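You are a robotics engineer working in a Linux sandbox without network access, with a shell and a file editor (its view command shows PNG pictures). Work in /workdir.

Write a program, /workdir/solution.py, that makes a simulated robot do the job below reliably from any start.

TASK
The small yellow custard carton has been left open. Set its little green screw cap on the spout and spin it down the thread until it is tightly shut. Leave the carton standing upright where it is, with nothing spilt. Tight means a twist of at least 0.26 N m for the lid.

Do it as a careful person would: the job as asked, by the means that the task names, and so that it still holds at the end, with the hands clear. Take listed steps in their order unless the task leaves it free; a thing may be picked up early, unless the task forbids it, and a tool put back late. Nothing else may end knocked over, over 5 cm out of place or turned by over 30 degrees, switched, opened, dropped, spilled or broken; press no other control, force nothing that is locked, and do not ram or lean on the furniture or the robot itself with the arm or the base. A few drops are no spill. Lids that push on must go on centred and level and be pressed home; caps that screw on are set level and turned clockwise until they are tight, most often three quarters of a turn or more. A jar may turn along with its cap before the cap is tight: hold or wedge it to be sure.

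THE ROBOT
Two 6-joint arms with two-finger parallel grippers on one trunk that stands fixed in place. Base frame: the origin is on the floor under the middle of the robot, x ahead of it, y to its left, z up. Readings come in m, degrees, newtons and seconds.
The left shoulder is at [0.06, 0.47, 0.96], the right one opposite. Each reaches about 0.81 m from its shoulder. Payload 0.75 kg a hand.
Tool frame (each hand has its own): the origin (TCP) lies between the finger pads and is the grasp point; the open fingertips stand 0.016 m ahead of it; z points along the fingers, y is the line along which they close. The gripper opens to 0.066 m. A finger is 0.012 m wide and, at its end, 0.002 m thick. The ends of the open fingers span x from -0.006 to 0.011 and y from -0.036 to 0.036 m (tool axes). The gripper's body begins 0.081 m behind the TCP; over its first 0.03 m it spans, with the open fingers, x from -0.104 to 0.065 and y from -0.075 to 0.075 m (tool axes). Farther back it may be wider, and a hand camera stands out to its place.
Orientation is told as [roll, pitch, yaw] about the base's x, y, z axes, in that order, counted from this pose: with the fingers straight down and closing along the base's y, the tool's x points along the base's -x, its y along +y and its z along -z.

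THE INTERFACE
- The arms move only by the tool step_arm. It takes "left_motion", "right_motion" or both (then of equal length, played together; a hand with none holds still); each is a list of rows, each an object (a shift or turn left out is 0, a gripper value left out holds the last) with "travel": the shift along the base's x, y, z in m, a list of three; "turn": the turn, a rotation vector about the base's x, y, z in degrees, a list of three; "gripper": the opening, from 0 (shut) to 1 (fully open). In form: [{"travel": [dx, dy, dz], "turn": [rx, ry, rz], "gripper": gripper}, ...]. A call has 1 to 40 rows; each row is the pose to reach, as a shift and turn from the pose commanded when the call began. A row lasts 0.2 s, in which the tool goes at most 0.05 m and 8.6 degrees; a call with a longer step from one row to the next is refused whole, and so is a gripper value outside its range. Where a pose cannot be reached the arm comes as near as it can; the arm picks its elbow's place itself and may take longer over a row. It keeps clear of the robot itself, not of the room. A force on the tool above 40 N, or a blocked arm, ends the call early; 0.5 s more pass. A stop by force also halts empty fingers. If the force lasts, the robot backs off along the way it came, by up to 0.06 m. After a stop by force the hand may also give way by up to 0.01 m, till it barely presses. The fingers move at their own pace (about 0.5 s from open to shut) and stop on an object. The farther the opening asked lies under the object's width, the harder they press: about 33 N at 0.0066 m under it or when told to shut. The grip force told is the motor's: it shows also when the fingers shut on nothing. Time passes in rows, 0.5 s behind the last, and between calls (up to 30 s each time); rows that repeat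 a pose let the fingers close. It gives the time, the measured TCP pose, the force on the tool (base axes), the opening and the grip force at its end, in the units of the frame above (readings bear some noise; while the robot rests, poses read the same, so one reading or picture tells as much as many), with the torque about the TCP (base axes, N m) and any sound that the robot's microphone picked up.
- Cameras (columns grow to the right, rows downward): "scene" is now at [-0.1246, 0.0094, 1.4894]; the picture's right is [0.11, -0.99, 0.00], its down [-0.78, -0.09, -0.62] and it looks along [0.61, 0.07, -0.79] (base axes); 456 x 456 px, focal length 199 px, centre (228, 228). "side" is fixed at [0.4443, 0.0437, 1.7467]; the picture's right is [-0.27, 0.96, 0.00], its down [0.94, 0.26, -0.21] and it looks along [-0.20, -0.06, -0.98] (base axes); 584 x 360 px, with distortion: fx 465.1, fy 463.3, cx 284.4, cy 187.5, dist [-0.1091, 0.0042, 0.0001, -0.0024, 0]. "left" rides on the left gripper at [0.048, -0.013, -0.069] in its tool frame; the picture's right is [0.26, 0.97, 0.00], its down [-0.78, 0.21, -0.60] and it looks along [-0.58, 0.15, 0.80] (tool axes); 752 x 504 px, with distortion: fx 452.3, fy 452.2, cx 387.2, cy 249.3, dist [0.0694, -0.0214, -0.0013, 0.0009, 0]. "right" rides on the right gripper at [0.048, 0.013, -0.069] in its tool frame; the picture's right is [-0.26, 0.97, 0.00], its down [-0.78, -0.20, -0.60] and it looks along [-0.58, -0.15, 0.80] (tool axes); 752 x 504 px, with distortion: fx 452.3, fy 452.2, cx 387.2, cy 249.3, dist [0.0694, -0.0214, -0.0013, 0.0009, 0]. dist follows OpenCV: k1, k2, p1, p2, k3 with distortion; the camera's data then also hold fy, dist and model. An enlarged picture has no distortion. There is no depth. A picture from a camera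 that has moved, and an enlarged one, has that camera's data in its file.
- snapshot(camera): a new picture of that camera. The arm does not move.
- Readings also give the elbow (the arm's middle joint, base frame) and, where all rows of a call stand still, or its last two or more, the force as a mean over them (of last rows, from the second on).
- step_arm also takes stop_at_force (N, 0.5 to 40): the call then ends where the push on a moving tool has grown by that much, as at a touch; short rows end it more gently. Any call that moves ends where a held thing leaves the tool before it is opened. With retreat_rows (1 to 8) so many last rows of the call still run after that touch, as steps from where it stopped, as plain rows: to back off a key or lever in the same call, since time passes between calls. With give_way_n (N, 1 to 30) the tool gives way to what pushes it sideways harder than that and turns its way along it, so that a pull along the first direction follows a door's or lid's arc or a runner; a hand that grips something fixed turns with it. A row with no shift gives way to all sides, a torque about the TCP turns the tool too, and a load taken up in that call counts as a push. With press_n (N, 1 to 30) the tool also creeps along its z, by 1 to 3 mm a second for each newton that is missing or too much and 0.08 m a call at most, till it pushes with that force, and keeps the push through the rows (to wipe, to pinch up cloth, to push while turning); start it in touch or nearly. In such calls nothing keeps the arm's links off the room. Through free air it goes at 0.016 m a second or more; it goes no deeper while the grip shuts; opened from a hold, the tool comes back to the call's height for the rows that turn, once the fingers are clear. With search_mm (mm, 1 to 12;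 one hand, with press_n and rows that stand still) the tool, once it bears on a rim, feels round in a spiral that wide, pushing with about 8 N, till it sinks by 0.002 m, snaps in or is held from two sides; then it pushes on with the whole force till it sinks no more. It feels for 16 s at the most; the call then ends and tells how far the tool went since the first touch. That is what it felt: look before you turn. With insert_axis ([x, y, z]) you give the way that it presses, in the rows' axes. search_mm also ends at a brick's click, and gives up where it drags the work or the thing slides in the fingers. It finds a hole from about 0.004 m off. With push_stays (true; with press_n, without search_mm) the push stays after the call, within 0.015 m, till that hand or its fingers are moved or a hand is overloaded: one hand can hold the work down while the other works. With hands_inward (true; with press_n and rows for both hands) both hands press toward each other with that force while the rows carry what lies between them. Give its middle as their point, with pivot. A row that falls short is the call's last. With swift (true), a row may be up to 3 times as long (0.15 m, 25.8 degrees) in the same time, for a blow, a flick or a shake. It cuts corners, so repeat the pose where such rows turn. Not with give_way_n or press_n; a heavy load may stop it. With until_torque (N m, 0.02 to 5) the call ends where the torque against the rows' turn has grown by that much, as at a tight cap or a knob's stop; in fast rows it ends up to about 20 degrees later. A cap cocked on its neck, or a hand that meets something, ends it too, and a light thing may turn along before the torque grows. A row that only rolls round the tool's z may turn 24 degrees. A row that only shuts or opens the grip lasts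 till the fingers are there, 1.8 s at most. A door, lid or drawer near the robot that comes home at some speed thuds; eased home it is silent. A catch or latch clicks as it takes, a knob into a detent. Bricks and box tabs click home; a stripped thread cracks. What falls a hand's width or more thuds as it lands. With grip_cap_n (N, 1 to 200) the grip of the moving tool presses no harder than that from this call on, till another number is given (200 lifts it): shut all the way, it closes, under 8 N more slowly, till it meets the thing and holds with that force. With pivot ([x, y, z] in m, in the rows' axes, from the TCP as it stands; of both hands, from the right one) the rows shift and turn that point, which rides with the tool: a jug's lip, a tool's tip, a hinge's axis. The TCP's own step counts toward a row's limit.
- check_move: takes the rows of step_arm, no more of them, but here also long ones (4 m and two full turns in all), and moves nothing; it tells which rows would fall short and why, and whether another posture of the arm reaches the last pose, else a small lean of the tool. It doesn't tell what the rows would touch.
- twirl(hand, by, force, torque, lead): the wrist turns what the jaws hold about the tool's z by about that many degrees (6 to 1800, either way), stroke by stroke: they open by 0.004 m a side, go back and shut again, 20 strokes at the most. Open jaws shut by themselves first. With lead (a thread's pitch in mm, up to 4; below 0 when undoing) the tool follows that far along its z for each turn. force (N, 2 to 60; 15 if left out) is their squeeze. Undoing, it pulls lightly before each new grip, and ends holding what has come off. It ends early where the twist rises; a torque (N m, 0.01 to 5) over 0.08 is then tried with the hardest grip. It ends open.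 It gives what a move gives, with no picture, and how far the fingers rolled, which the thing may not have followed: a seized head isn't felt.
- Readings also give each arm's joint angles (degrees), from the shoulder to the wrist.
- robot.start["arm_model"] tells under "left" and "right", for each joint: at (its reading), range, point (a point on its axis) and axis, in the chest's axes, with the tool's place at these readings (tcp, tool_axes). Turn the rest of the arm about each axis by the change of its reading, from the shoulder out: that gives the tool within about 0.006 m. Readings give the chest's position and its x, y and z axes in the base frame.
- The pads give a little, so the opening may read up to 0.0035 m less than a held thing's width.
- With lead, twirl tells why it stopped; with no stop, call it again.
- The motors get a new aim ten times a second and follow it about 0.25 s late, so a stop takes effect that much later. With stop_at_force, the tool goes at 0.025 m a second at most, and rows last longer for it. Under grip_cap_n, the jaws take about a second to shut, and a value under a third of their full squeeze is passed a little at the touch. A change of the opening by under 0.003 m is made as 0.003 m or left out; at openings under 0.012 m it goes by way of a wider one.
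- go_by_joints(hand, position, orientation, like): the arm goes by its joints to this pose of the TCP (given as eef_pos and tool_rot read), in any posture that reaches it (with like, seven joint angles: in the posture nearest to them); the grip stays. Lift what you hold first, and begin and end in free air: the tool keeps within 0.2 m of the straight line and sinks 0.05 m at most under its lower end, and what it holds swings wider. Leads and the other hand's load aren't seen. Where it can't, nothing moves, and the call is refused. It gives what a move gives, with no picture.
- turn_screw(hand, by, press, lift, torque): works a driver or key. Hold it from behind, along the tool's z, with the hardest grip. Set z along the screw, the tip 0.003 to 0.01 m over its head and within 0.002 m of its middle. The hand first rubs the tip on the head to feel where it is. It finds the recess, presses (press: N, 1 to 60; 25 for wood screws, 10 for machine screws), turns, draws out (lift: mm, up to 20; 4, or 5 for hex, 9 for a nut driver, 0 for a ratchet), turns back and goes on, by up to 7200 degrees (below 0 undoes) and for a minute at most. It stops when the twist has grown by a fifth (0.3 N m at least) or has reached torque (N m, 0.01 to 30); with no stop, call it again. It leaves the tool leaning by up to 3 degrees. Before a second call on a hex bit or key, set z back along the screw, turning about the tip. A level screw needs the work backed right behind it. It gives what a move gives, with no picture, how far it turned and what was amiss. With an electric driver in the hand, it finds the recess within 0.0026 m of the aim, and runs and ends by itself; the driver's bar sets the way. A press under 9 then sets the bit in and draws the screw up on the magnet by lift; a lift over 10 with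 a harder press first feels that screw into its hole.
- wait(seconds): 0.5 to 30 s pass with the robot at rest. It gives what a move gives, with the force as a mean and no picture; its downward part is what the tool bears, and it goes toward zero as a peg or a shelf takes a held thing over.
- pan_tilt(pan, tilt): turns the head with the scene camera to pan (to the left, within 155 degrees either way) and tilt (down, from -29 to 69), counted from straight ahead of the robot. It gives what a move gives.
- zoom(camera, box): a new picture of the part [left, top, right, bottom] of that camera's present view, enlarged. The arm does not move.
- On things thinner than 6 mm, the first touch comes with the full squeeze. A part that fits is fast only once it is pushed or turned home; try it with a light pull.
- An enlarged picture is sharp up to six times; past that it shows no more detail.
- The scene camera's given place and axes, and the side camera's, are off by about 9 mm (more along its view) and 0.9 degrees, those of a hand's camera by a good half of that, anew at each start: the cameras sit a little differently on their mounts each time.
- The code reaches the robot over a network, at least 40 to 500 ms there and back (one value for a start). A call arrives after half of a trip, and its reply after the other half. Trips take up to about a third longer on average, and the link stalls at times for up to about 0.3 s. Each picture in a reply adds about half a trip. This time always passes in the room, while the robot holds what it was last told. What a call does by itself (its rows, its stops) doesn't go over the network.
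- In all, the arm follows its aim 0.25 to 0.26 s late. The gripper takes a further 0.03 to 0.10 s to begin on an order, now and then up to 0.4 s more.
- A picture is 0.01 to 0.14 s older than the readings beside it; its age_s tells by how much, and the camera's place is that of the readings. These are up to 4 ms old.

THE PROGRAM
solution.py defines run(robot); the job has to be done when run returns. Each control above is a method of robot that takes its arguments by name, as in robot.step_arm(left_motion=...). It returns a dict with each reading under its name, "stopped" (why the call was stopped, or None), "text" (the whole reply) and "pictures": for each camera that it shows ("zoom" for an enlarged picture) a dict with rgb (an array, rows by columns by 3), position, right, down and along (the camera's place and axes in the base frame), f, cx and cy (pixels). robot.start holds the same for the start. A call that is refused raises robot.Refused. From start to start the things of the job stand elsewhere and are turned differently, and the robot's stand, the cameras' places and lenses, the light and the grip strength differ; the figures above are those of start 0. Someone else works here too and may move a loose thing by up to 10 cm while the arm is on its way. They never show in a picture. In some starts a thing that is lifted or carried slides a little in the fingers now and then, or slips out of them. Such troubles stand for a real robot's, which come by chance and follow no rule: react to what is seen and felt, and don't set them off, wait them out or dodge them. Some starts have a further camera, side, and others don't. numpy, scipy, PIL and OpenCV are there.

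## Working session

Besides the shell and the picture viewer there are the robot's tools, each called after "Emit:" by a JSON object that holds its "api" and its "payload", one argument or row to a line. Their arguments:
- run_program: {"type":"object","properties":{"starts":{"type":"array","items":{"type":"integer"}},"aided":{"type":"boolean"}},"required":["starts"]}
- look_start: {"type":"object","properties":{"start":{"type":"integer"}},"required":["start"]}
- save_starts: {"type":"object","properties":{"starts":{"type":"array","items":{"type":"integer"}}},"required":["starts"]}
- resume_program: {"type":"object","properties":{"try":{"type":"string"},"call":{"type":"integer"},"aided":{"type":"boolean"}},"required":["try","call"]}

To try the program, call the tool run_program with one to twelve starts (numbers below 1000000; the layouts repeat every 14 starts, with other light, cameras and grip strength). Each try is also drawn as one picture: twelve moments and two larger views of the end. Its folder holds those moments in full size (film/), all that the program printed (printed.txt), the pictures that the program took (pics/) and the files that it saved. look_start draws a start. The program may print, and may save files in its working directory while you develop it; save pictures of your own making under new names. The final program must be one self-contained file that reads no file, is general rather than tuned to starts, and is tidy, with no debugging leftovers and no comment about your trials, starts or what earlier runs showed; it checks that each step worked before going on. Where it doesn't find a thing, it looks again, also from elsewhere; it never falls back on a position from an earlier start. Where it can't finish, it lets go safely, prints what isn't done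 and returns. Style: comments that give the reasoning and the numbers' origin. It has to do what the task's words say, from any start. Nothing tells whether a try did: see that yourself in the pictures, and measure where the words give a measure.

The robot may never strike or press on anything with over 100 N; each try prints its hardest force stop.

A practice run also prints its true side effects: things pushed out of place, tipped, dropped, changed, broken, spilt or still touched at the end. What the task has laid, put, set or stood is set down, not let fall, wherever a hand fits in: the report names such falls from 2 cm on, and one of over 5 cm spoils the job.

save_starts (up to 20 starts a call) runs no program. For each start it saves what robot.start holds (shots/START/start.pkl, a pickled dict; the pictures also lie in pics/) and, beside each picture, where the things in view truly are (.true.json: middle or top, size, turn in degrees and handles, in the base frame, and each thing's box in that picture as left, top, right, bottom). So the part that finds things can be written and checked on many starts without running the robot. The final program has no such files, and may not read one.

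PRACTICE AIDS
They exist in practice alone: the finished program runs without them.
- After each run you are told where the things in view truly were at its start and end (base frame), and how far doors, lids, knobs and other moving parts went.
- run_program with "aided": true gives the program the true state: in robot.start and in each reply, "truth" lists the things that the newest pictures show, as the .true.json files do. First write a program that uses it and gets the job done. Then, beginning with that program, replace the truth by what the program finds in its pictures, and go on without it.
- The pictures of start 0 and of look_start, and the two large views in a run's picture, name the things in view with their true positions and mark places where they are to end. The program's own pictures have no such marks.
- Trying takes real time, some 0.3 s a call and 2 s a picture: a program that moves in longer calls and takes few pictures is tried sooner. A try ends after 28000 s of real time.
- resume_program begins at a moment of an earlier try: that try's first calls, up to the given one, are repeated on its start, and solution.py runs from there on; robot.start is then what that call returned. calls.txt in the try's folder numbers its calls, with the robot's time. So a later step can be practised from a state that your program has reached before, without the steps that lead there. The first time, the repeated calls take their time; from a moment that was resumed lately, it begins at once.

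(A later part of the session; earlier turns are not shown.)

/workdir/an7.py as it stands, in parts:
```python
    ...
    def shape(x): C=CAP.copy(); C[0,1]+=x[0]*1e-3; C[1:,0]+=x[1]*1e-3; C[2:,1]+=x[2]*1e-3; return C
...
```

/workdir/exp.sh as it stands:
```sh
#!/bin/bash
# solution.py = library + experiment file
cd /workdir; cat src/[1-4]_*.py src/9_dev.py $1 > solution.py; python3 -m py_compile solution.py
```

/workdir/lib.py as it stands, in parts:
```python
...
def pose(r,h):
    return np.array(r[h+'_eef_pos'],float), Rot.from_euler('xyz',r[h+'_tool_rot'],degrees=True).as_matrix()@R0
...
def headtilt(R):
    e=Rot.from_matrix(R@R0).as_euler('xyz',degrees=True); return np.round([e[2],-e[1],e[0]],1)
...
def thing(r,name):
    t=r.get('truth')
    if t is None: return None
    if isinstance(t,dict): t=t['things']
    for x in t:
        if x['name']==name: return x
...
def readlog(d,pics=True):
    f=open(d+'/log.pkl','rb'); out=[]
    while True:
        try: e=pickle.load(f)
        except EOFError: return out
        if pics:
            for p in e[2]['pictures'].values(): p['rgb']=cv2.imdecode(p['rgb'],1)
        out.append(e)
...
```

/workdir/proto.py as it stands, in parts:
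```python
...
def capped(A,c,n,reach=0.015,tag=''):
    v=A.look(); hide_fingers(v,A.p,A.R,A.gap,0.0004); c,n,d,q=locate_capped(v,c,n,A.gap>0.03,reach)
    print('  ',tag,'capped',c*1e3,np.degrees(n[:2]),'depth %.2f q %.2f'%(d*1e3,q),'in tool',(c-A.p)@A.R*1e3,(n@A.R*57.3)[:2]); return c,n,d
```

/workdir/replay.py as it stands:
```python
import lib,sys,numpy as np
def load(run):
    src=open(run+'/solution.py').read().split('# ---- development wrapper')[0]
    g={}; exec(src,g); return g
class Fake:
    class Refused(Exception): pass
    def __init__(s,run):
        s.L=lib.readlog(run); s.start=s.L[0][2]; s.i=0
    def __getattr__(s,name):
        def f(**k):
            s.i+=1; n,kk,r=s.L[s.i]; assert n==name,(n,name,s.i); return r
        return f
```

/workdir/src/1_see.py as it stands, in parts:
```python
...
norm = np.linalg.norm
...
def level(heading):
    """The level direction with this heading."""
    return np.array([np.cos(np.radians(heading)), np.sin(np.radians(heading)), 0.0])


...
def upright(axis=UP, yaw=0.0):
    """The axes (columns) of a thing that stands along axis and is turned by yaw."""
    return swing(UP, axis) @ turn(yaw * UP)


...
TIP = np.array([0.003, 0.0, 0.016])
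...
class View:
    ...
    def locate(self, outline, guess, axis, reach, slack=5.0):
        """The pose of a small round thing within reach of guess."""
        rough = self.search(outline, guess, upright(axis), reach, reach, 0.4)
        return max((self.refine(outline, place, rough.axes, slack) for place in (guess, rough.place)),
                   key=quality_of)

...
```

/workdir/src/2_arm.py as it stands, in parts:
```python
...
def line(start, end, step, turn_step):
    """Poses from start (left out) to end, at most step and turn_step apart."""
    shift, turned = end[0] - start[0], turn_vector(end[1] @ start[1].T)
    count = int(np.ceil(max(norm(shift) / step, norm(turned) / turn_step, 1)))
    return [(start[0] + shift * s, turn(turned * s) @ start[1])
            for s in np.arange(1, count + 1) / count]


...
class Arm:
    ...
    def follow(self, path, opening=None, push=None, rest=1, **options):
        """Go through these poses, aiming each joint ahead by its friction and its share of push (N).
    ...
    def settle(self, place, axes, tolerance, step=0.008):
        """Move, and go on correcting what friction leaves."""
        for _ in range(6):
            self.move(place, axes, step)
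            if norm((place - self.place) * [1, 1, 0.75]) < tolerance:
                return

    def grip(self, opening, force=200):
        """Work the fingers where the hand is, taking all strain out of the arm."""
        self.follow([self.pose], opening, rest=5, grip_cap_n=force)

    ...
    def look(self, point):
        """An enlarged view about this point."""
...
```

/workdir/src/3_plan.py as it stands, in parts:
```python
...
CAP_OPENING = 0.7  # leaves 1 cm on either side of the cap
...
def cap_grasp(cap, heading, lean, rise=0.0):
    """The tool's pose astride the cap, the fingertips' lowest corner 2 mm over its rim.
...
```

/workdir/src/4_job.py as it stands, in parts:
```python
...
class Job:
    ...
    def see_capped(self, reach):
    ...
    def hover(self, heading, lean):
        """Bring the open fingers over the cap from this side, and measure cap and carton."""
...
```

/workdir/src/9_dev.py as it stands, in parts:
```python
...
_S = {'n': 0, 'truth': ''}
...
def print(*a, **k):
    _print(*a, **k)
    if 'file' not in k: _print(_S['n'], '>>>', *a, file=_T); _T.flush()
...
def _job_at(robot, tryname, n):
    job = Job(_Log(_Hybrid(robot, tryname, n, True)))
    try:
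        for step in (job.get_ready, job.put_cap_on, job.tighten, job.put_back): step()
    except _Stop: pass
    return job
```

```bash
cd /workdir && python3 t_plan.py; cat runs/020_start1/trace.txt | tail -40; echo; tail -32 runs/020_start9/trace.txt
```

```text
0 0.030 left pick -16 lean 45 put -46 stroke -11 -81 35 HHHHHHHHHHHHH..... 163 None 0.1 0.9
1 0.029 right pick 6 lean 45 put 43 stroke 63 3 55 ........HHHHHHHHHH 173 None 0.2 1.5
2 0.030 left pick -26 lean 45 put -44 stroke -9 -79 35 HHHHHHHHHHHH...... 89 (89, array([ -9., -79.,  35.])) 0.1 1.0
3 0.030 left pick -58 lean 45 put -41 stroke -6 -76 35 .HHHHHHHHHHH...... 117 None 0.1 0.8
4 0.030 left pick -36 lean 35 put -43 stroke -8 -78 35 HHHHHHHHHHHH...... 98 (98, array([ -8., -78.,  35.])) 0.1 1.0
5 0.030 left pick -58 lean 45 put -39 stroke -4 -74 35 ..HHHHHHHHH....... 127 None 0.1 0.7
6 0.030 left pick -46 lean 35 put -43 stroke -8 -78 35 HHHHHHHHHHHH...... 132 None 0.1 0.8
7 0.030 left pick -53 lean 35 put -40 stroke -5 -75 35 ..HHHHHHHHHH...... 179 None 0.1 0.7
8 0.030 left pick -58 lean 45 put -37 stroke -2 -72 35 ...HHHHHHHH....... 7 None 0.1 0.6
9 0.026 left pick -70 lean 45 put 4 stroke 19 -51 55 ..HHHHHHHH........ 98 None 0.2 0.7
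10 0.014 left pick -10 lean 45 put -42 stroke -7 -77 35 .HHHHHHHHHHH...... 57 (57, array([-17., -87.,  35.])) 0.2 1.0
11 0.030 left pick -53 lean 35 put -39 stroke -4 -74 35 ..HHHHHHHHH....... 176 None 0.1 0.7
12 0.030 right pick 50 lean 35 put 57 stroke -15 -85 35 HHHHHHHHHHHHH....H 164 (-6, array([ -55., -120.,   35.])) 0.1 1.1
13 0.030 left pick -58 lean 45 put -33 stroke 32 -38 45 ...HHHHHH......... 40 (40, array([-23., -88.,  55.])) 0.1 0.6
22     cap_outline q0.96 [459.4 -39.8 912. ] [-2.3 -0.8]   lid [460 -48 914] y90 t1 cus [527 -32 956] y173 t0
22 == seat_cap
23   R move [415.8 -45.2 965.3] [ 4 48  2] err [ 1.3 -0.5  2.3]
24   R move [ 415.6  -43.9 1077.4] [ 4 48  1] err [-0.2  1.3 -0.6]
25   R move [ 505.   -48.5 1072.4] [21 45  1] err [-0.2  0.3 -5.6]
27   R move [ 506.1  -47.7 1079.5] [22 46  1] err [0.9 1.1 3.6]
28     cap_outline q0.98 [ 513.4  -44.7 1061.8] [-0.5 -0.7]   lid [ 513  -51 1065] y108 t2 cus [527 -32 956] y173 t0
28     spout_outline q0.77 [ 528.9  -25.9 1024.7] [-1.6 -0. ]   lid [ 513  -51 1065] y108 t2 cus [527 -32 956] y173 t0
29   R move [ 522.3  -29.6 1057.4] [23 46 -1] err [ 1.6 -1.  -0.9]
30     cap_outline q0.98 [ 530.   -26.7 1039.3] [-1.3  0.3]   lid [ 530  -33 1043] y108 t1 cus [527 -32 956] y173 t0
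30     spout_outline q0.74 [ 526.1  -25.7 1025.5] [-1.6  0.1]   lid [ 530  -33 1043] y108 t1 cus [527 -32 956] y173 t0
34   R settle [ 517.6  -28.2 1051.9] [23 46 -1] err [-0.5  0.5  1.4]
35     cap_outline q0.92 [ 525.3  -25.9 1034. ] [-1.5  0. ]   lid [ 525  -32 1037] y108 t1 cus [527 -32 956] y173 t0
35     spout_outline q0.75 [ 527.3  -25.4 1025. ] [-1.4  0.1]   lid [ 525  -32 1037] y108 t1 cus [527 -32 956] y173 t0
40   R settle [ 519.7  -27.3 1046.6] [23 46 -1] err [0.1 0.4 0.7]
41   R move [ 518.9  -26.8 1038.6] [23 47 -1] err [-0.9  0.9  0.3]
42     locate_capped q0.53 [ 527.1  -24.3 1020.7] [-2.3  0.2]  depth 4.6 lid [ 527  -31 1024] y108 t1 cus [527 -32 957] y173 t1
43   R grip [ 518.4  -26.1 1037. ] [23 46 -1] gap 46.2 eff [-0.3 -1.2 -0.3  0.1 -0. ] 0.05 lid [ 527  -32 1024] y107 t0 cus [527 -32 956] y173 t0
44   R move [ 518.6  -26.4 1053.4] [23 46 -1] err [ 0.8 -0.3  2.1]
45   R settle [ 518.2  -26.8 1052.6] [23 47 -2] err [-0.1  0.5  1.3]
46     locate_capped q0.71 [ 526.6  -25.9 1020.6] [-2.1 -0.4]  depth 4.7 lid [ 527  -32 1024] y107 t0 cus [527 -32 956] y173 t0
46     yaw 172
46 >>> The cap sits 4.7 mm deep on the spout.
46 == turn_cap 59.0 4.0 55 5
47   R settle [ 515.3  -26.6 1046.6] [ 4 57 -1] err [ 0.1  0.1 -3.3]
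48     locate_capped q0.44 [ 525.6  -24.5 1023.5] [-2.8 -0.8]  depth 4.6 lid [ 527  -32 1024] y107 t0 cus [527 -32 956] y173 t0
48     yaw 172
49   R move [ 514.6  -25.8 1057.5] [ 3 57  0] err [-0.4  0.9  4.7]
50   R settle [ 519.3  -34.3 1054.1] [59 57  0] err [ 0.5 -0.5  1.2]
51     locate_capped q0.20 [ 524.1  -25.3 1014.9] [-0.7  0.4]  depth 4.2 lid [ 527  -32 1024] y107 t0 cus [527 -32 956] y173 t0
52     locate_capped q0.20 [ 524.1  -25.4 1014.9] [-0.7  0.4]  depth 4.3 lid [ 527  -32 1024] y107 t0 cus [527 -32 956] y173 t0
52 >>> Trying again: the cap does not show on the spout.
52 == turn_cap 59.0 4.0 55 5
53   R settle [ 517.9  -32.9 1053.3] [62 57 -4] err [-0.9  0.9  0.4]
54     locate_capped q0.23 [ 523.9  -24.9 1015.5] [-1.   0.5]  depth 4.2 lid [ 527  -32 1024] y107 t0 cus [527 -32 956] y173 t0
55     locate_capped q0.23 [ 523.9  -25.  1015.5] [-0.9  0.4]  depth 4.2 lid [ 527  -32 1024] y107 t0 cus [527 -32 956] y173 t0
55 >>> Trying again: the cap does not show on the spout.
56   R move [ 493.7  -67.3 1083.4] [63 57 -4] err [-1.5  1.   3. ]
57   R move [ 297.2 -422.8 1128. ] [20 26 -1] err [-2.8 -2.8  8. ]
57 >>> The cap is on, but not known to be tight.

20   L move [ 496.4  111.7 1073.7] [ 3 46  1] err [ 0.5  0.8 -4.3]
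22   L move [ 495.2  110.9 1074.4] [ 4 45  0] err [-0.7 -0.  -1.2]
23     cap_outline q1.00 [ 504.5  111.2 1056.5] [-0.1 -0.2]   lid [ 499  114 1057] y159 t5 cus [544 113 956] y-82 t0
23     spout_outline q0.74 [ 552.   112.3 1030.6] [-3.1 -2.9]   lid [ 499  114 1057] y159 t5 cus [544 113 956] y-82 t0
24   L move [ 541.4  111.  1061.8] [ 1 48  3] err [ 0.4  0.7 -2.1]
25     cap_outline q0.98 [ 551.1  111.7 1044.4] [-2.7 -2.5]   lid [ 547  116 1044] y159 t1 cus [544 113 956] y-82 t0
25     spout_outline q0.73 [ 548.6  109.8 1028.9] [-3.1 -3. ]   lid [ 547  116 1044] y159 t1 cus [544 113 956] y-82 t0
27   L settle [ 537.9  108.4 1052.2] [-1 49  5] err [-0.5 -0.2 -1. ]
28     cap_outline q0.85 [ 547.7  110.  1034.9] [-3.8 -3.5]   lid [ 543  114 1034] y158 t0 cus [544 113 956] y-82 t0
28     spout_outline q0.72 [ 548.5  109.1 1029.2] [-3.2 -3. ]   lid [ 543  114 1034] y158 t0 cus [544 113 956] y-82 t0
30   L settle [ 538.   107.3 1049.5] [ 0 48  4] err [-0.7 -0.3 -0.1]
31   L move [ 538.5  107.7 1042.5] [ 0 48  4] err [-0.7 -0.3  0.5]
32     locate_capped q0.61 [ 548.8  108.9 1024.9] [-3.5 -3. ]  depth 4.5 lid [ 544  113 1024] y159 t0 cus [543 113 957] y-82 t0
33   L grip [ 538.5  107.6 1041.1] [ 0 48  4] gap 46.2 eff [-0.1 -1.1  0.2 -0.   0.2] -0.03 lid [ 543  113 1024] y159 t0 cus [543 113 956] y-82 t0
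34   L move [ 538.3  106.5 1058.7] [ 0 48  4] err [ 0.7 -0.4  3.5]
35   L settle [ 539.7  106.2 1054. ] [ 0 48  4] err [ 0.9 -0.6 -1.2]
36     locate_capped q0.67 [ 548.7  109.3 1024.5] [-3.5 -3.1]  depth 4.6 lid [ 543  113 1024] y159 t0 cus [543 113 956] y-82 t0
36     yaw 98
36 >>> The cap sits 4.6 mm deep on the spout.
36 == turn_cap 4.0 -51.0 55 5
37   L settle [ 540.   115.6 1052.2] [-56  54   6] err [-0.4 -0.2 -2. ]
38     locate_capped q0.10 [ 543.2   96.9 1015.8] [-3.  -2.6]  depth 0.2 lid [ 543  113 1024] y159 t0 cus [543 113 956] y-82 t0
39     locate_capped q0.03 [ 538.2  103.2 1008.3] [-1.2 -2.7]  depth 7.5 lid [ 543  113 1024] y159 t0 cus [543 113 956] y-82 t0
39 >>> Trying again: the cap does not show on the spout.
39 == turn_cap 4.0 -51.0 55 5
40   L settle [ 540.3  115.5 1055.4] [-58  55   8] err [-0.1 -0.3  1.2]
41     locate_capped q0.14 [ 538.2  109.5 1022.5] [ 1.3 -3.6]  depth 8.5 lid [ 543  113 1024] y159 t0 cus [543 113 956] y-82 t0
42     locate_capped q0.00 [ 540.6  100.1 1006.9] [-0.6 -4.5]  depth -0.0 lid [ 543  113 1024] y159 t0 cus [543 113 956] y-82 t0
42 >>> Trying again: the cap does not show on the spout.
43   L move [ 510.9  143.5 1088.8] [-59  55   8] err [-2.  -2.6  4.8]
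44   L move [ 298.3  423.7 1128.9] [-20  26   0] err [-1.7  3.7  8.9]
44 >>> The cap is on, but not known to be tight.
```

```bash
cd /workdir && python3 show.py runs/020_start9 38 41 && cp v/a.png v/b.png && python3 show.py runs/020_start1 51 && python3 -c "
import cv2,numpy as np
a=cv2.imread('v/a.png');b=cv2.imread('v/b.png');print(a.shape,b.shape)
cv2.imwrite('v/c.png',np.vstack([a,b]) if a.shape[1]==b.shape[1] else b)"
```

```text
(468, 1400, 3) (468, 1400, 3)
```

View /workdir/v/c.png

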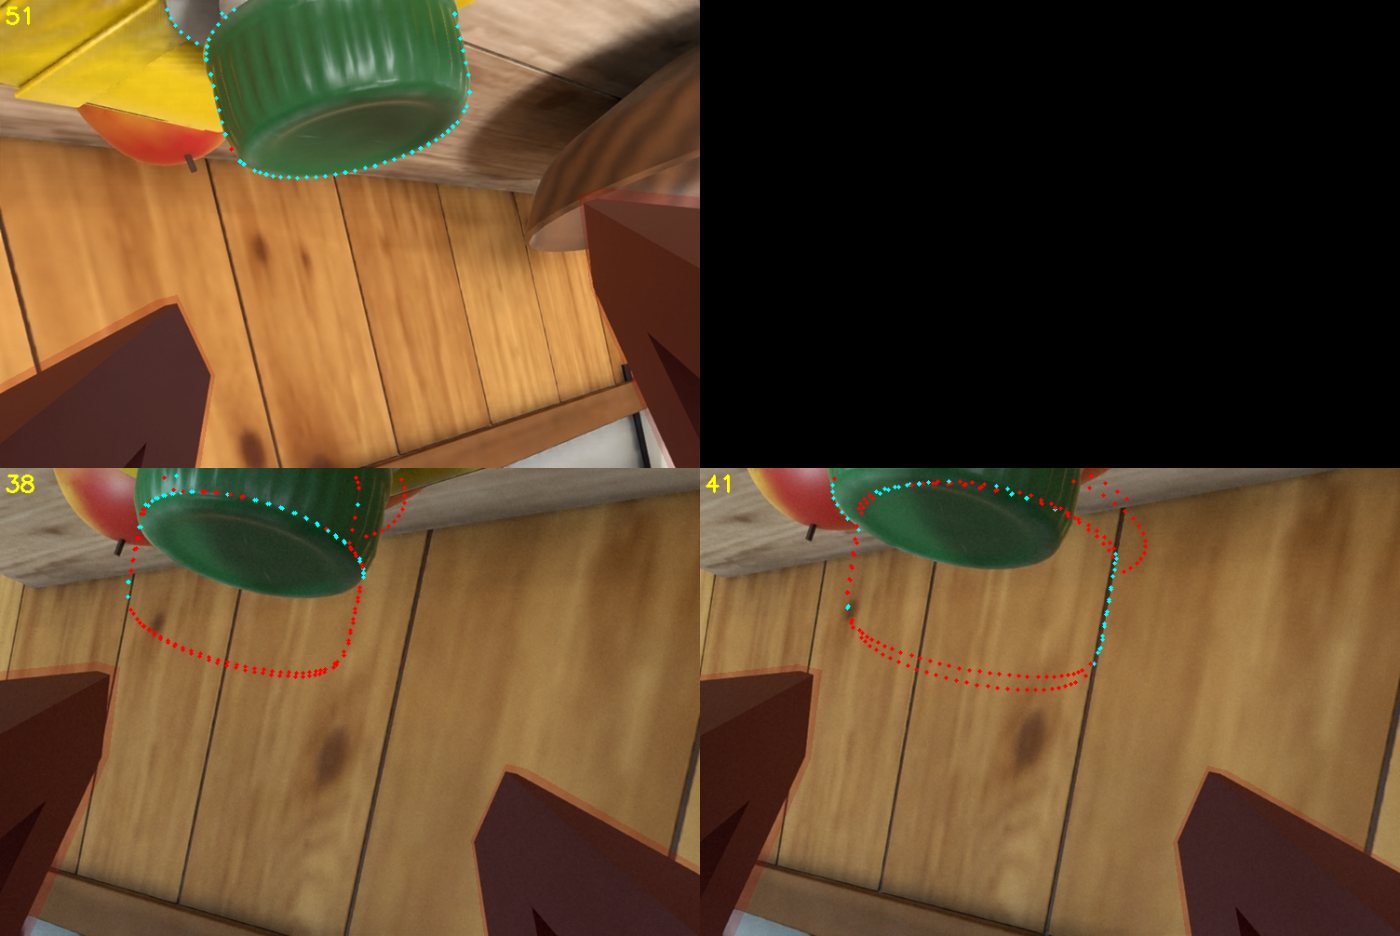

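```bash
cd /workdir && cat > an20.py <<'E'
import sys,lib,numpy as np
from replay import *
np.set_printoptions(precision=2,suppress=True,linewidth=200)
for run in sys.argv[1:]:
    L=lib.readlog('runs/'+run,False); print(run)
    last=None
    for i,(n,k,r) in enumerate(L):
        a,b=lib.thing(r,'lid'),lib.thing(r,'custard carton')
        if n=='step_arm':
            h='left' if 'left_motion' in k else 'right'; rows=k[h+'_motion']
            if abs(r[h+'_finger_gap']-0.027)<0.003 and abs(rows[-1].get('turn',[0,0,0])[2])>20 and r[h+'_eef_pos'][2]<1.06 and r[h+'_eef_pos'][2]>1.0:
                p,R=lib.pose(r,h); T=np.array(r[h+'_wrist_torque']);F=np.array(r[h+'_wrist_force']); ht=lib.headtilt(R)
                p0,R0=lib.pose(L[i-1][2],h); T0=np.array(L[i-1][2][h+'_wrist_torque'])
                o='right' if h=='left' else 'left'
                # next truth
                for j in range(i,len(L)):
                    a,b=lib.thing(L[j][2],'lid'),lib.thing(L[j][2],'custard carton')
                    if a and b and j>i+2: break
                print(i,'cmd %.0f'%rows[-1]['turn'][2],ht,'Tz0 %.2f Tz %.2f'%(T0@R0[:,2],T@R[:,2]),'T',T,'F',F,'gf',r[h+'_gripper_force'],'oT',r[o+'_wrist_torque'][2],'rel',a and b and '%.1f cart %.1f z %.1f'%((a['yaw']-b['yaw'])%360,b['yaw'],a['centre'][2]*1e3))
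E
python3 an20.py 019_start2 020_start10; python3 - <<'E'
import lib
L=lib.readlog('/workdir/runs/020_start10',False)
print(lib.thing(L[-8][2],'lid'),lib.thing(L[-8][2],'custard carton'))
E
```

```text
019_start2
75 cmd -65 [-109.2   32.6   -9.5] Tz0 -0.07 Tz 0.23 T [-0.33 -0.83  0.3 ] F [-16.1   8.5   1.5] gf 33.1 oT -0.2 rel 269.0 cart 93.0 z 1024.0
92 cmd -50 [-105.5   32.7   -6.2] Tz0 0.05 Tz 0.15 T [-0.24 -0.64  0.27] F [-15.4   8.4   5.2] gf 32.9 oT -0.01 rel 219.0 cart 93.0 z 1023.0
114 cmd -50 [-105.4   31.9   -6.6] Tz0 -0.02 Tz 0.07 T [-0.18 -0.59  0.3 ] F [-13.7  10.    4.2] gf 33.4 oT 0.05 rel 169.0 cart 93.0 z 1022.0
142 cmd -55 [-106.    32.9   -5.6] Tz0 0.06 Tz 0.13 T [-0.35 -0.6   0.3 ] F [-15.4   8.2   1.9] gf 33.2 oT 0.05 rel 114.0 cart 93.0 z 1022.0
162 cmd -55 [-103.3   31.9   -7.6] Tz0 0.08 Tz -0.40 T [-0.1  -0.4   0.73] F [-17.5   8.    1.3] gf 32.8 oT -0.3 rel 63.0 cart 93.0 z 1021.0
178 cmd -55 [-103.5   32.6   -6.9] Tz0 -0.02 Tz -0.43 T [-0.08 -0.54  0.85] F [-17.    8.3   1.7] gf 33.5 oT -0.28 rel 63.0 cart 93.0 z 1021.0
197 cmd -50 [-103.5   33.2   -6.8] Tz0 0.04 Tz -0.45 T [-0.26 -0.36  0.83] F [-17.9   9.5   1.6] gf 32.6 oT -0.33 rel 63.0 cart 93.0 z 1021.0
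020_start10
92 cmd -70 [-93.8  33.2   2.8] Tz0 0.04 Tz 0.19 T [-0.07 -0.73  0.25] F [-13.5   5.4   2.6] gf 28.3 oT -0.02 rel 311.0 cart 56.0 z 1023.0
103 cmd -70 [-88.7  34.1   2.5] Tz0 0.02 Tz 0.10 T [-0.04 -0.5   0.22] F [-14.2   7.6   5.7] gf 29.2 oT 0.07 rel 239.0 cart 56.0 z 1022.0
114 cmd -70 [-94.1  32.8   3.1] Tz0 -0.02 Tz 0.10 T [-0.11 -0.5   0.2 ] F [-13.7   7.2   3.4] gf 29.3 oT 0.04 rel 167.0 cart 56.0 z 1022.0
127 cmd -70 [-90.4  30.3  -0.2] Tz0 0.05 Tz -0.29 T [-0.11 -0.45  0.6 ] F [-14.7   5.5   0.1] gf 28.5 oT -0.31 rel 119.0 cart 55.0 z 1021.0
138 cmd -35 [-92.6  33.3   2.4] Tz0 -0.06 Tz -0.17 T [-0.15 -0.53  0.55] F [-12.4   4.8   1.6] gf 29.2 oT -0.33 rel 112.0 cart 55.0 z 1021.0
153 cmd -70 [-92.9  36.3   1.8] Tz0 0.02 Tz -0.11 T [-0.1  -0.48  0.49] F [-13.9   5.6   0.1] gf 28.8 oT -0.22 rel 112.0 cart 54.0 z 1021.0
167 cmd -70 [-92.8  33.3   1.5] Tz0 0.02 Tz -0.16 T [-0.09 -0.49  0.51] F [-13.5   5.    1.7] gf 29.2 oT -0.28 rel 112.0 cart 54.0 z 1021.0
182 cmd -70 [-93.6  36.    3. ] Tz0 -0.04 Tz -0.14 T [-0.13 -0.54  0.57] F [-12.2   4.2   1.6] gf 28.1 oT -0.3 rel 112.0 cart 54.0 z 1021.0
196 cmd -70 [-92.6  33.4   1.4] Tz0 0.02 Tz -0.14 T [-0.03 -0.61  0.57] F [-14.8   4.8   1.1] gf 29.0 oT -0.27 rel 112.0 cart 54.0 z 1021.0
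207 cmd -70 [-91.6  33.7   0.9] Tz0 0.06 Tz -0.24 T [-0.01 -0.44  0.58] F [-11.3   1.6   4.1] gf 29.1 oT -0.31 rel 112.0 cart 54.0 z 1021.0
218 cmd -35 [-92.7  33.3   2.8] Tz0 -0.07 Tz -0.25 T [-0.07 -0.45  0.59] F [-14.8   6.3   1.2] gf 28.3 oT -0.32 rel 112.0 cart 54.0 z 1021.0
{'name': 'lid', 'centre': [0.448, 0.124, 1.021], 'size': [0.027, 0.027, 0.011], 'yaw': 166.0, 'tilt': 0, 'foot_top_z': [1.015, 1.026]} {'name': 'custard carton', 'centre': [0.448, 0.124, 0.956], 'size': [0.075, 0.047, 0.133], 'yaw': 54.0, 'tilt': 0, 'foot_top_z': [0.89, 1.023]}
```

```bash
cd /workdir && grep -n -A8 "hold_carton" runs/020_start8/trace.txt | head -30; grep -A12 "hold_carton" runs/020_start10/trace.txt | head -14;  python3 show.py runs/020_start8 142
```

```text
150:135 == hold_carton 48.0
151-136   L settle [ 430.9  210.5 1046.5] [-95  36   0] err [ 0.  -0.5 -2.5]
152-137     locate_capped q0.67 [ 430.2  204.3 1017.2] [-0.6  1.3]  depth 7.3 lid [ 429  207 1021] y82 t0 cus [429 207 956] y47 t0
153-137     yaw 47
154-138   R grip [ 294.7 -424.8 1130.9] [20 26  1] gap 66.1 eff [-0.4 -0.  -1.6  0.1  0.4] -0.02 lid [ 429  207 1021] y82 t0 cus [429 207 956] y47 t0
155-139   R go_by_joints [ 307.9   66.  1068.4] [55 87 -6] gap 66.1 eff [ 0.7  2.3 -1.5  0.1 -0.4] 0.06 lid [ 429  207 1021] y82 t0 cus [429 207 956] y47 t0
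156-141   R settle [ 342.5  105.7 1010.7] [46 88  2] err [ 1.3  0.5 -0.7]
157-142     locate_carton q0.32 [ 440.2  218.3 1097. ] [1.4 2. ] yaw -132  lid [ 429  207 1021] y82 t0 cus [429 207 956] y47 t0
158-142 >>> Trying again: the carton does not show to the holding hand.
70 == hold_carton 54.0
71   L settle [ 447.8  119.5 1053.3] [-94  33   4] err [ 0.8  0.5 -1. ]
72     locate_capped q0.60 [ 448.8  118.6 1012.5] [-4.3 -1.5]  depth 4.3 lid [ 448  122 1024] y79 t0 cus [448 122 956] y57 t0
72     yaw 55
73   R grip [ 293.7 -421.2 1127.8] [20 26  0] gap 66.0 eff [ 0.2  0.8 -0.2 -0.1  0.3] 0.03 lid [ 448  122 1024] y79 t0 cus [448 122 956] y57 t0
74   R go_by_joints [ 342.5  -34.8 1078.7] [50 87  4] gap 66.0 eff [ 0.2  2.5  2.3  0.1 -0.5] 0.10 lid [ 448  122 1024] y79 t0 cus [448 122 956] y57 t0
75   R settle [ 370.1    5.5 1014.9] [ 71  88 -16] err [-1.3 -0.2  1.1]
76     locate_carton q0.94 [ 462.9  121.  1018.3] [1.3 4.1] yaw 55  lid [ 448  122 1024] y79 t0 cus [448 122 956] y57 t0
77   R settle [419.5  58.5 991.2] [ 64  84 -10] err [ 0.3 -0.4 -1.9]
78     locate_carton q0.94 [ 460.   121.8 1020.2] [1.6 4.6] yaw 56  lid [ 448  122 1024] y79 t0 cus [448 122 956] y57 t0
79   R settle [446.5  98.9 986.9] [ 66  83 -12] err [ 1.4 -0.9 -3.2]
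80     locate_carton q0.82 [ 457.   120.7 1022.8] [0.1 2.6] yaw 57  lid [ 448  122 1024] y79 t0 cus [448 122 956] y57 t0
83   R settle [443.8 100.4 992.2] [ 73  86 -19] err [0.8 0.7 0.6]
```

View /workdir/v/a.png

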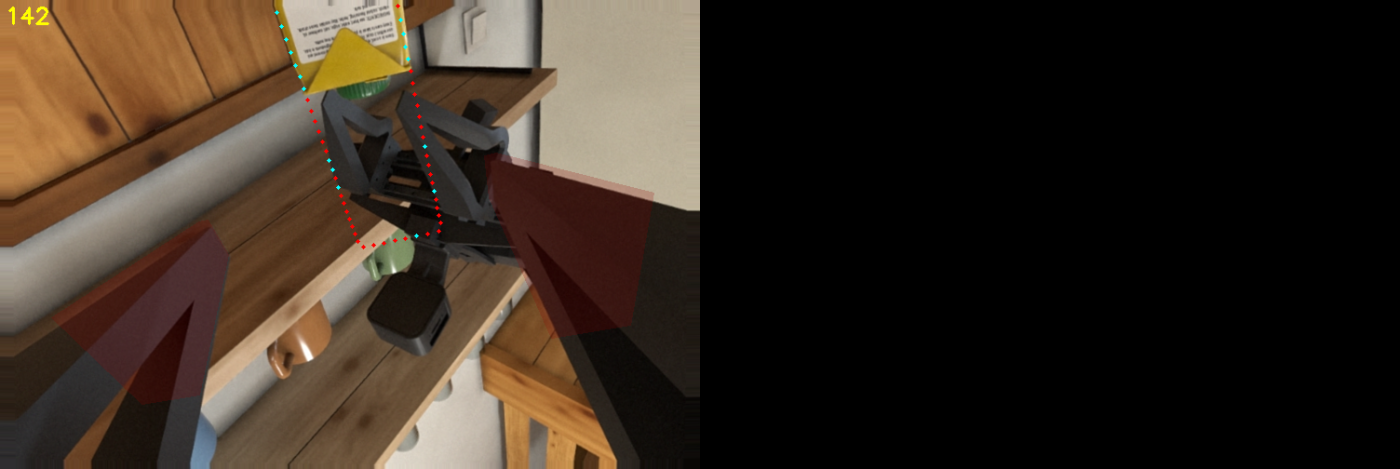

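```bash
cd /workdir && awk '$1>=127 && $1<=146' runs/020_start10/trace.txt | cut -c1-170; grep -m3 "locate_capped" runs/019_start2/trace.txt | cut -c1-170; cat e2.py | head -30
```

```text
127   L follow [ 445.8  127.7 1030.3] [-90  30   0] gap 26.0 eff [-1.4  3.8 -0.3  0.1  0.7] -0.29 lid [ 447  125 1021] y174 t1 cus [447 125 957] y55 t0
128   L follow [ 446.1  127.5 1030.4] [-91  30   0] gap 26.0 eff [ 0.1  0.5  1.2 -0.2 -0.1] -0.35 lid [ 448  124 1021] y174 t0 cus [447 124 957] y55 t0
129   L grip [ 447.   129.1 1030.3] [-92  30   1] gap 46.2 eff [ 0.1 -0.2 -1.9 -0.1  0.4] -0.05 lid [ 448  124 1021] y174 t0 cus [447 125 957] y55 t0
130   L move [ 448.1  128.5 1046.1] [-93  30   2] err [ 1.9 -0.1  3.4]
131   L settle [ 446.2  123.6 1042.3] [-95  32   4] err [ 0.1 -0.2 -0.2]
132     locate_capped q0.75 [ 447.2  120.2 1010.1] [-3.6 -2.3]  depth 7.5 lid [ 448  124 1021] y174 t0 cus [447 125 957] y55 t0
132     yaw 53
132 >>> The cap is 7.5 mm deep, the twist 0.36 N m.
132 == turn_cap -57.0 -92.0 35 5
133   L settle [ 441.7  123.8 1042.5] [-61  34   6] err [-0.4  0.   0.8]
134     locate_capped q0.75 [ 448.   118.  1016.2] [-4.2 -2.2]  depth 7.5 lid [ 448  124 1021] y174 t0 cus [447 124 957] y55 t0
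134     yaw 52
135   L settle [ 443.3  122.2 1035.9] [-60  35   6] err [-0.2  0.1  0.6]
136     locate_capped q0.64 [ 447.3  117.5 1016.4] [-4.  -2.4]  depth 7.4 lid [ 448  124 1021] y174 t0 cus [447 124 957] y55 t0
137   L grip [ 442.5  121.6 1035.5] [-60  35   6] gap 26.0 eff [-0.2 -0.8  0.2 -0.1 -0.3] -0.06 lid [ 448  124 1021] y174 t0 cus [447 124 957] y55 t0
138   L follow [ 445.   125.4 1027.7] [-93  33   2] gap 26.0 eff [-1.1  3.8  0.1  0.1  0.7] -0.17 lid [ 448  124 1021] y166 t0 cus [447 124 957] y55 t0
139   L follow [ 445.2  125.3 1027.8] [-93  33   3] gap 26.0 eff [-0.1  0.8  2.  -0.1 -0.4] -0.25 lid [ 448  124 1021] y166 t0 cus [447 124 957] y55 t0
140   L grip [ 446.8  127.  1027. ] [-94  32   4] gap 46.2 eff [-0.1 -0.3 -1.8 -0.1  0.4] -0.03 lid [ 448  124 1021] y167 t0 cus [447 124 957] y55 t0
141   L move [ 447.5  126.3 1043.1] [-95  32   4] err [ 1.6 -0.1  1.1]
142   L settle [ 445.7  124.6 1042.1] [-95  32   4] err [ 0.3 -0.1  0.2]
143     locate_capped q0.69 [ 447.1  120.2 1009.6] [-3.7 -2.3]  depth 7.5 lid [ 448  124 1021] y167 t0 cus [447 124 957] y55 t0
143     yaw 53
143 >>> The cap is 7.5 mm deep, the twist 0.21 N m.
143 == turn_cap -22.0 -92.0 35 5
144   L settle [ 438.5  120.3 1041.7] [-26  37   7] err [-1.2 -0.7  0.7]
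145     locate_capped q0.37 [ 452.3  113.2 1020.5] [-0.6 -3.1]  depth 5.0 lid [ 448  124 1021] y167 t0 cus [447 125 957] y55 t0
145     yaw 48
146   L settle [ 445.7  114.3 1039. ] [-24  34   4] err [-1.1 -0.  -0.7]
40     locate_capped q0.46 [ 441.4  100.4 1012.5] [ 2.7 -0.7]  depth 4.6 lid [ 439  100 1024] y62 t0 cus [439 100 957] y89 t0
44     locate_capped q0.59 [ 440.   100.7 1012.2] [ 2.5 -0.6]  depth 4.4 lid [ 438  100 1024] y62 t0 cus [438 100 956] y89 t0
46     locate_capped q0.52 [ 436.8  101.7 1012.6] [ 2.9 -2.5]  depth 4.7 lid [ 438  100 1024] y62 t0 cus [438 100 956] y89 t0
def run(robot):
    job=_job_at(robot,'015_start2',33); A=job.carrier
    cap,spout=job.see_over_spout(standing([.4404,.1008,1.0174])._replace(axes=upright(unit([.054,-.017,1]))),0.008)
    def miss():
        d=job.carried()[1]-spout.place; return np.r_[across(d,spout.axis)[:2],d@spout.axis]*1e3
    rng=np.random.default_rng(0)
    for i in range(16):
        off=level(rng.uniform(0,360))*0.0015
        goal=spout._replace(place=spout.place+off)
        A.move(*job.carrying_pose(goal,0.004),step=0.005)
        A.move(*job.carrying_pose(goal,-0.002),step=0.0015); m=miss(); txt=''
        if m[2]>-2:
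            if i%2:
                r=A.robot.step_arm(left_motion=[{}]*6,press_n=3,search_mm=3,insert_axis=(-spout.axis).tolist()); A.sense(r); A.aim=A.angles+A.efforts*GIVE
                txt='search '+str([l for l in r['text'].split('\n') if not l.startswith(('left','right','chest','head'))])
            else:
                for n in range(8):
                    A.move(*job.carrying_pose(spout,-0.003),step=0.002); txt+=str(miss())
                    if miss()[2]<-2: break
        m2=miss()
        c,d=A.look(job.carried()[1]).locate_capped(*job.carried()[1:],0.006)
        print(i,m,txt,'->',m2,'depth %.1f q %.2f'%(d*1e3,c.quality),_S['truth'])
        A.move(*job.carrying_pose(goal,0.010),step=0.003)
        cap,spout=job.see_over_spout(spout,0.012)
```

```bash
cd /workdir && cat > e3.py <<'E'
def run(robot):
    job=_job_at(robot,'020_start10',143); A=job.turner
    last={}
    os_=A.sense
    def sense(r): last['r']=r; os_(r)
    A.sense=sense
    def stroke(first,last_,lean,press,fwd=0,rise=0,dry=False,step=4,**opt):
        end=job.hover(last_,lean); start=job.hover(first,lean)
        def pose():
            p,R=cap_grasp(job.capped,first,lean,-0.0005+rise); return p+fwd*level(first),R
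        for _ in range(3):
            A.settle(*pose(),0.0013); job.see_capped(0.006)
            if norm(pose()[0]-A.place)<0.0018: break
        if not dry: A.grip(0.0)
        c=A.look(job.capped.place).locate(cap_outline,job.capped.place,job.capped.axis,0.006); rel0=(c.place-(A.place+A.axes@TIP))@upright(c.axis,first)*1e3
        frames=line((start.place,upright(start.axis)),(end.place,upright(end.axis,last_-first)),1,step)
        place,axes=(A.place-start.place)@upright(start.axis),upright(start.axis).T@A.axes
        txt=''
        try: A.follow([(p+R@place,R@axes) for p,R in frames],push=None if dry else -press*start.axis,rest=2,**opt)
        except Trouble as t: txt=str(t)
        r=last['r']; T=r['left_wrist_torque'];F=r['left_wrist_force']
        c=A.look(end.place).locate(cap_outline,end.place,end.axis,0.008); rel1=(c.place-(A.place+A.axes@TIP))@upright(c.axis,last_)*1e3
        print('lean',lean,'press',press,'fwd',fwd,'rise',rise,'dry',dry,opt,'T',T,'F',F,'oT',r['right_wrist_torque'],'cap-tip',rel0,rel1,'head',_lib.headtilt(A.axes),txt,_S['truth'])
        A.follow([A.pose],rest=0); A.grip(CAP_OPENING); job.capped=end
        job.hover(last_,lean)
    stroke(-57,-92,35,5,dry=True)
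    stroke(-57,-92,35,5)
    stroke(-57,-92,35,0)
    stroke(-57,-92,35,0,fwd=0.003)
    stroke(-57,-92,35,0,fwd=-0.002)
    stroke(-57,-92,35,0,fwd=0.006)
    stroke(-57,-92,35,0,rise=0.003)
    stroke(-57,-92,35,0,step=8)
    stroke(-57,-92,35,0,step=1.5)
    stroke(-57,-92,35,0,until_torque=0.26)
    stroke(-57,-92,45,0,dry=True)
    stroke(-57,-92,45,0)
    stroke(-57,-92,45,0,fwd=0.003)
    stroke(-57,-92,25,0,dry=True)
    stroke(-57,-92,25,0)
E
./exp.sh e3.py
```

```text
(no output)
```

Emit:
{"api": "resume_program", "payload": {
  "try": "020_start10",
  "call": 143,
  "aided": true
}}

```text
start 10: the program ran to its end; ended at 500 s after 252 calls; force stops 0; side effects: passata carton is still touched; picture: runs/021_start10/film.png
truly, at the start (base frame, m): custard carton middle [0.448, 0.122, 0.956], turned 57.0 degrees; lid middle [0.46, 0.0, 0.895], turned 90.0 degrees; mug middle [0.659, 0.113, 1.294], turned -122.0 degrees; mug middle [0.66, 0.281, 1.294], turned -129.0 degrees
truly, at the end (base frame, m): custard carton middle [0.45, 0.124, 0.957], turned 54.0 degrees; lid middle [0.45, 0.124, 1.021], turned 166.0 degrees; apple middle [0.71, 0.15, 0.92], turned 90.0 degrees; apple middle [0.71, 0.05, 0.92], turned 140.0 degrees; mug middle [0.659, 0.113, 1.294], turned -122.0 degrees; apple middle [0.71, -0.05, 0.923], turned -170.0 degrees; mug middle [0.66, 0.281, 1.294], turned -129.0 degrees; apple middle [0.71, -0.15, 0.92], turned -120.0 degrees; soup bowl middle [0.714, -0.057, 1.281], turned -89.0 degrees; mug middle [0.779, 0.112, 1.294], turned -127.0 degrees; dresser top drawer middle [0.532, -0.242, 0.739], slid to 0.0 (shut 0.0, open 0.3); mug middle [0.781, 0.278, 1.294], turned -127.0 degrees
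truly, parts that move: dresser top drawer slides from 0 (shut) to 300 (open) mm: 0 at the start, 0 to 0 on the way, 0 at the end; dresser third drawer slides from 0 (shut) to 300 (open) mm: 0 at the start, 0 to 0 on the way, 0 at the end
us [449 124 957] y53 t1
lean 35 press 0 fwd 0.006 rise 0 dry False {} T [-0.1, -0.43, 0.78] F [-15.3, 5.6, 0.1] oT [-0.11, -0.17, -0.46] cap-tip [-5.9 -0.1 -4.5] [-11.   -0.1  -4.4] head [-92.4  33.8   2.6]  lid [ 448  125 1021] y165 t0 cus [448 125 957] y54 t0
lean 35 press 0 fwd 0 rise 0.003 dry False {} T [0.02, -0.47, 0.52] F [-15.8, 8.6, 1.1] oT [-0.08, -0.01, -0.27] cap-tip [-1.4  0.2 -8.2] [ 1.4 -0.2 -8.1] head [-92.8  33.3   3. ]  lid [ 449  124 1021] y165 t1 cus [449 124 957] y54 t0
lean 35 press 0 fwd 0 rise 0 dry False {} T [0.0, -0.5, 0.63] F [-16.2, 7.7, -0.2] oT [-0.01, -0.01, -0.33] cap-tip [-1.5  0.3 -3.4] [-1.   0.3 -3.8] head [-92.6  33.1   2.8]  lid [ 450  124 1021] y165 t1 cus [449 124 957] y54 t0
lean 35 press 0 fwd 0 rise 0 dry False {} T [0.15, -0.33, 0.47] F [-10.3, 3.6, 0.0] oT [-0.11, 0.06, -0.24] cap-tip [-1.6  0.4 -4.4] [-1.2  0.  -4.5] head [-92.4  33.3   2.5]  lid [ 450  123 1021] y165 t1 cus [450 124 957] y54 t1
lean 35 press 0 fwd 0 rise 0 dry False {'until_torque': 0.26} T [0.17, 0.28, -0.16] F [0.1, 1.3, 2.5] oT [0.08, -0.04, 0.02] cap-tip [-0.5  0.2 -3.3] [-0.1  0.1 -3.8] head [-73.7  34.3   3.4] the left arm was stopped: stopped in row 5 (left hand): the torque grew by the amount asked; the commanded pose is now the measured one lid [ 450  124 1021] y166 t1 cus [450 124 957] y54 t0
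lean 45 press 0 fwd 0 rise 0 dry True {} T [-0.02, -0.36, 0.24] F [-14.9, 6.2, -4.2] oT [-0.05, -0.04, -0.01] cap-tip [-0.3  1.  -4. ] [ 3.6  1.8 -6.1] head [-94.   40.3   3.3]  lid [ 450  124 1021] y166 t0 cus [449 124 957] y54 t0
lean 45 press 0 fwd 0 rise 0 dry False {} T [0.03, -0.47, 0.56] F [-15.9, 6.5, 0.3] oT [-0.03, 0.06, -0.29] cap-tip [-1.5  0.2 -5.8] [ 5.2  0.4 -6.3] head [-93.   40.7   2.8]  lid [ 450  124 1021] y166 t1 cus [450 124 957] y54 t1
lean 45 press 0 fwd 0.003 rise 0 dry False {} T [-0.13, -0.36, 0.71] F [-17.4, 6.0, -1.1] oT [-0.05, 0.04, -0.31] cap-tip [-3.7  0.  -6.3] [-4.2  0.2 -6.9] head [-93.4  43.    2.9]  lid [ 451  123 1021] y165 t1 cus [450 124 957] y54 t1
lean 25 press 0 fwd 0 rise 0 dry True {} T [-0.09, -0.44, 0.19] F [-16.1, 10.3, -6.0] oT [0.06, -0.01, -0.03] cap-tip [-0.4 -0.6 -3. ] [ 0.2 -0.  -4.5] head [-93.   23.7   2.8]  lid [ 450  124 1021] y166 t0 cus [450 124 957] y54 t0
lean 25 press 0 fwd 0 rise 0 dry False {} T [-0.09, -0.59, 0.5] F [-17.3, 10.1, -3.5] oT [0.0, -0.02, -0.26] cap-tip [-1.1  0.1 -4.5] [-2.3 -0.2 -4.9] head [-92.1  24.    2.3]  lid [ 451  123 1021] y165 t1 cus [450 124 957] y54 t1
```

```bash
cd /workdir && grep "^lean" runs/021_start10/printed.txt | head -6 | cut -c1-260
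```

```text
lean 35 press 5 fwd 0 rise 0 dry True {} T [-0.06, -0.4, 0.22] F [-15.5, 8.6, -4.8] oT [0.02, -0.02, 0.02] cap-tip [-0.8 -1.2 -4.2] [-1.8 -0.3 -4.9] head [-93.4  33.5   3.7]  lid [ 448  124 1021] y167 t0 cus [447 124 957] y55 t0
lean 35 press 5 fwd 0 rise 0 dry False {} T [-0.21, -0.33, 0.65] F [-14.4, 6.4, 0.8] oT [-0.15, -0.06, -0.27] cap-tip [-1.8  0.1 -4.6] [-3.  -0.1 -3.6] head [-92.8  33.9   2.6]  lid [ 448  124 1021] y166 t0 cus [447 125 957] y55 t0
lean 35 press 0 fwd 0 rise 0 dry False {} T [0.18, -0.13, 0.34] F [-11.2, 5.9, 0.1] oT [-0.05, 0.02, -0.27] cap-tip [-0.4  0.  -4.6] [ 2.   0.1 -5.3] head [-92.7  33.4   3.3]  lid [ 449  124 1021] y166 t1 cus [448 124 957] y54 t1
lean 35 press 0 fwd 0.003 rise 0 dry False {} T [-0.07, -0.49, 0.77] F [-16.5, 5.8, -1.3] oT [-0.11, -0.08, -0.43] cap-tip [-4.9  0.2 -4.7] [-10.5  -0.1  -4.4] head [-91.8  33.6   1.8]  lid [ 447  126 1021] y165 t0 cus [447 125 957] y53 t0
lean 35 press 0 fwd -0.002 rise 0 dry False {} T [-0.01, -0.45, 0.49] F [-18.0, 7.6, -0.5] oT [0.01, 0.06, -0.21] cap-tip [ 0.7 -0.1 -5.1] [ 3.1  0.3 -6.1] head [-93.3  33.6   3. ]  lid [ 449  124 1021] y165 t1 cus [449 124 957] y53 t1
lean 35 press 0 fwd 0.006 rise 0 dry False {} T [-0.1, -0.43, 0.78] F [-15.3, 5.6, 0.1] oT [-0.11, -0.17, -0.46] cap-tip [-5.9 -0.1 -4.5] [-11.   -0.1  -4.4] head [-92.4  33.8   2.6]  lid [ 448  125 1021] y165 t0 cus [448 125 957] y54 t0
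```

```bash
cd /workdir && python3 an20.py 020_start8 | cut -c1-175 | head -16
```

```text
020_start8
48 cmd -55 [-72.7  35.9  -0.6] Tz0 0.03 Tz 0.20 T [ 0.2  -0.55  0.18] F [-13.    5.5   6. ] gf 33.1 oT -0.01 rel 229.0 cart -174.0 z 1023.0
61 cmd -55 [-72.   35.1  -1.2] Tz0 -0.01 Tz 0.25 T [ 0.14 -0.6   0.13] F [-7.6  2.9  3.8] gf 32.8 oT -0.02 rel 180.0 cart 180.0 z 1023.0
74 cmd -55 [-71.3  36.7  -1.8] Tz0 0.01 Tz 0.24 T [ 0.25 -0.62  0.2 ] F [-10.    4.3   4.8] gf 33.5 oT 0.0 rel 128.0 cart 177.0 z 1022.0
88 cmd -55 [-71.8  36.5  -1.5] Tz0 0.00 Tz 0.15 T [ 0.17 -0.51  0.21] F [-11.5   4.3   4.4] gf 33.0 oT -0.02 rel 74.0 cart 175.0 z 1022.0
99 cmd -55 [-72.   35.9  -0.5] Tz0 0.04 Tz 0.13 T [ 0.24 -0.61  0.31] F [-10.5   7.8   4.7] gf 33.0 oT -0.02 rel 38.0 cart 156.0 z 1021.0
112 cmd -55 [-71.7  35.7  -0.4] Tz0 -0.00 Tz 0.26 T [ 0.09 -0.91  0.32] F [-9.3  5.1  3.5] gf 33.0 oT 0.0 rel 35.0 cart 102.0 z 1021.0
130 cmd -55 [-71.7  36.5  -0.2] Tz0 0.06 Tz 0.20 T [ 0.26 -0.65  0.27] F [-11.7   5.3   4.6] gf 32.8 oT -0.05 rel 35.0 cart 47.0 z 1021.0
159 cmd -70 [-70.6  35.9  -0.3] Tz0 0.02 Tz 0.21 T [ 0.03 -0.85  0.33] F [-8.9  5.1  2.9] gf 33.2 oT 0.03 rel 35.0 cart -24.0 z 1021.0
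172 cmd -70 [-69.7  37.6  -0.3] Tz0 0.06 Tz 0.21 T [ 0.25 -0.7   0.31] F [-9.2  4.7  4.7] gf 33.2 oT 0.01 rel 34.0 cart -94.0 z 1021.0
197 cmd -70 [-69.1  36.7  -0.3] Tz0 0.05 Tz 0.25 T [ 0.38 -0.73  0.3 ] F [-10.3   6.1   4.6] gf 33.5 oT -0.01 rel 34.0 cart -164.0 z 1021.0
213 cmd -70 [-67.5  34.7  -1.4] Tz0 0.07 Tz 0.29 T [ 0.31 -0.9   0.31] F [-10.6   6.    2.3] gf 33.3 oT 0.01 rel 34.0 cart 126.0 z 1021.0
225 cmd -70 [-65.9  36.4  -0.6] Tz0 0.00 Tz 0.20 T [ 0.15 -0.82  0.35] F [-9.1  5.6  4.7] gf 32.4 oT 0.0 rel 35.0 cart 55.0 z 1021.0
242 cmd -70 [-65.8  36.9  -0.1] Tz0 0.02 Tz 0.16 T [ 0.04 -0.69  0.29] F [-7.9  6.6  4.8] gf 33.5 oT -0.03 rel 34.0 cart -15.0 z 1021.0
253 cmd -70 [-64.2  36.4  -0.7] Tz0 -0.01 Tz 0.17 T [ 0.4  -0.66  0.36] F [-6.5  5.7  6.1] gf 33.4 oT -0.03 rel 34.0 cart -85.0 z 1021.0
265 cmd -70 [-63.4  36.5  -0.7] Tz0 0.06 Tz 0.24 T [ 0.35 -0.68  0.27] F [-11.1   4.    5.8] gf 33.5 oT -0.01 rel 34.0 cart -155.0 z 1021.0
```

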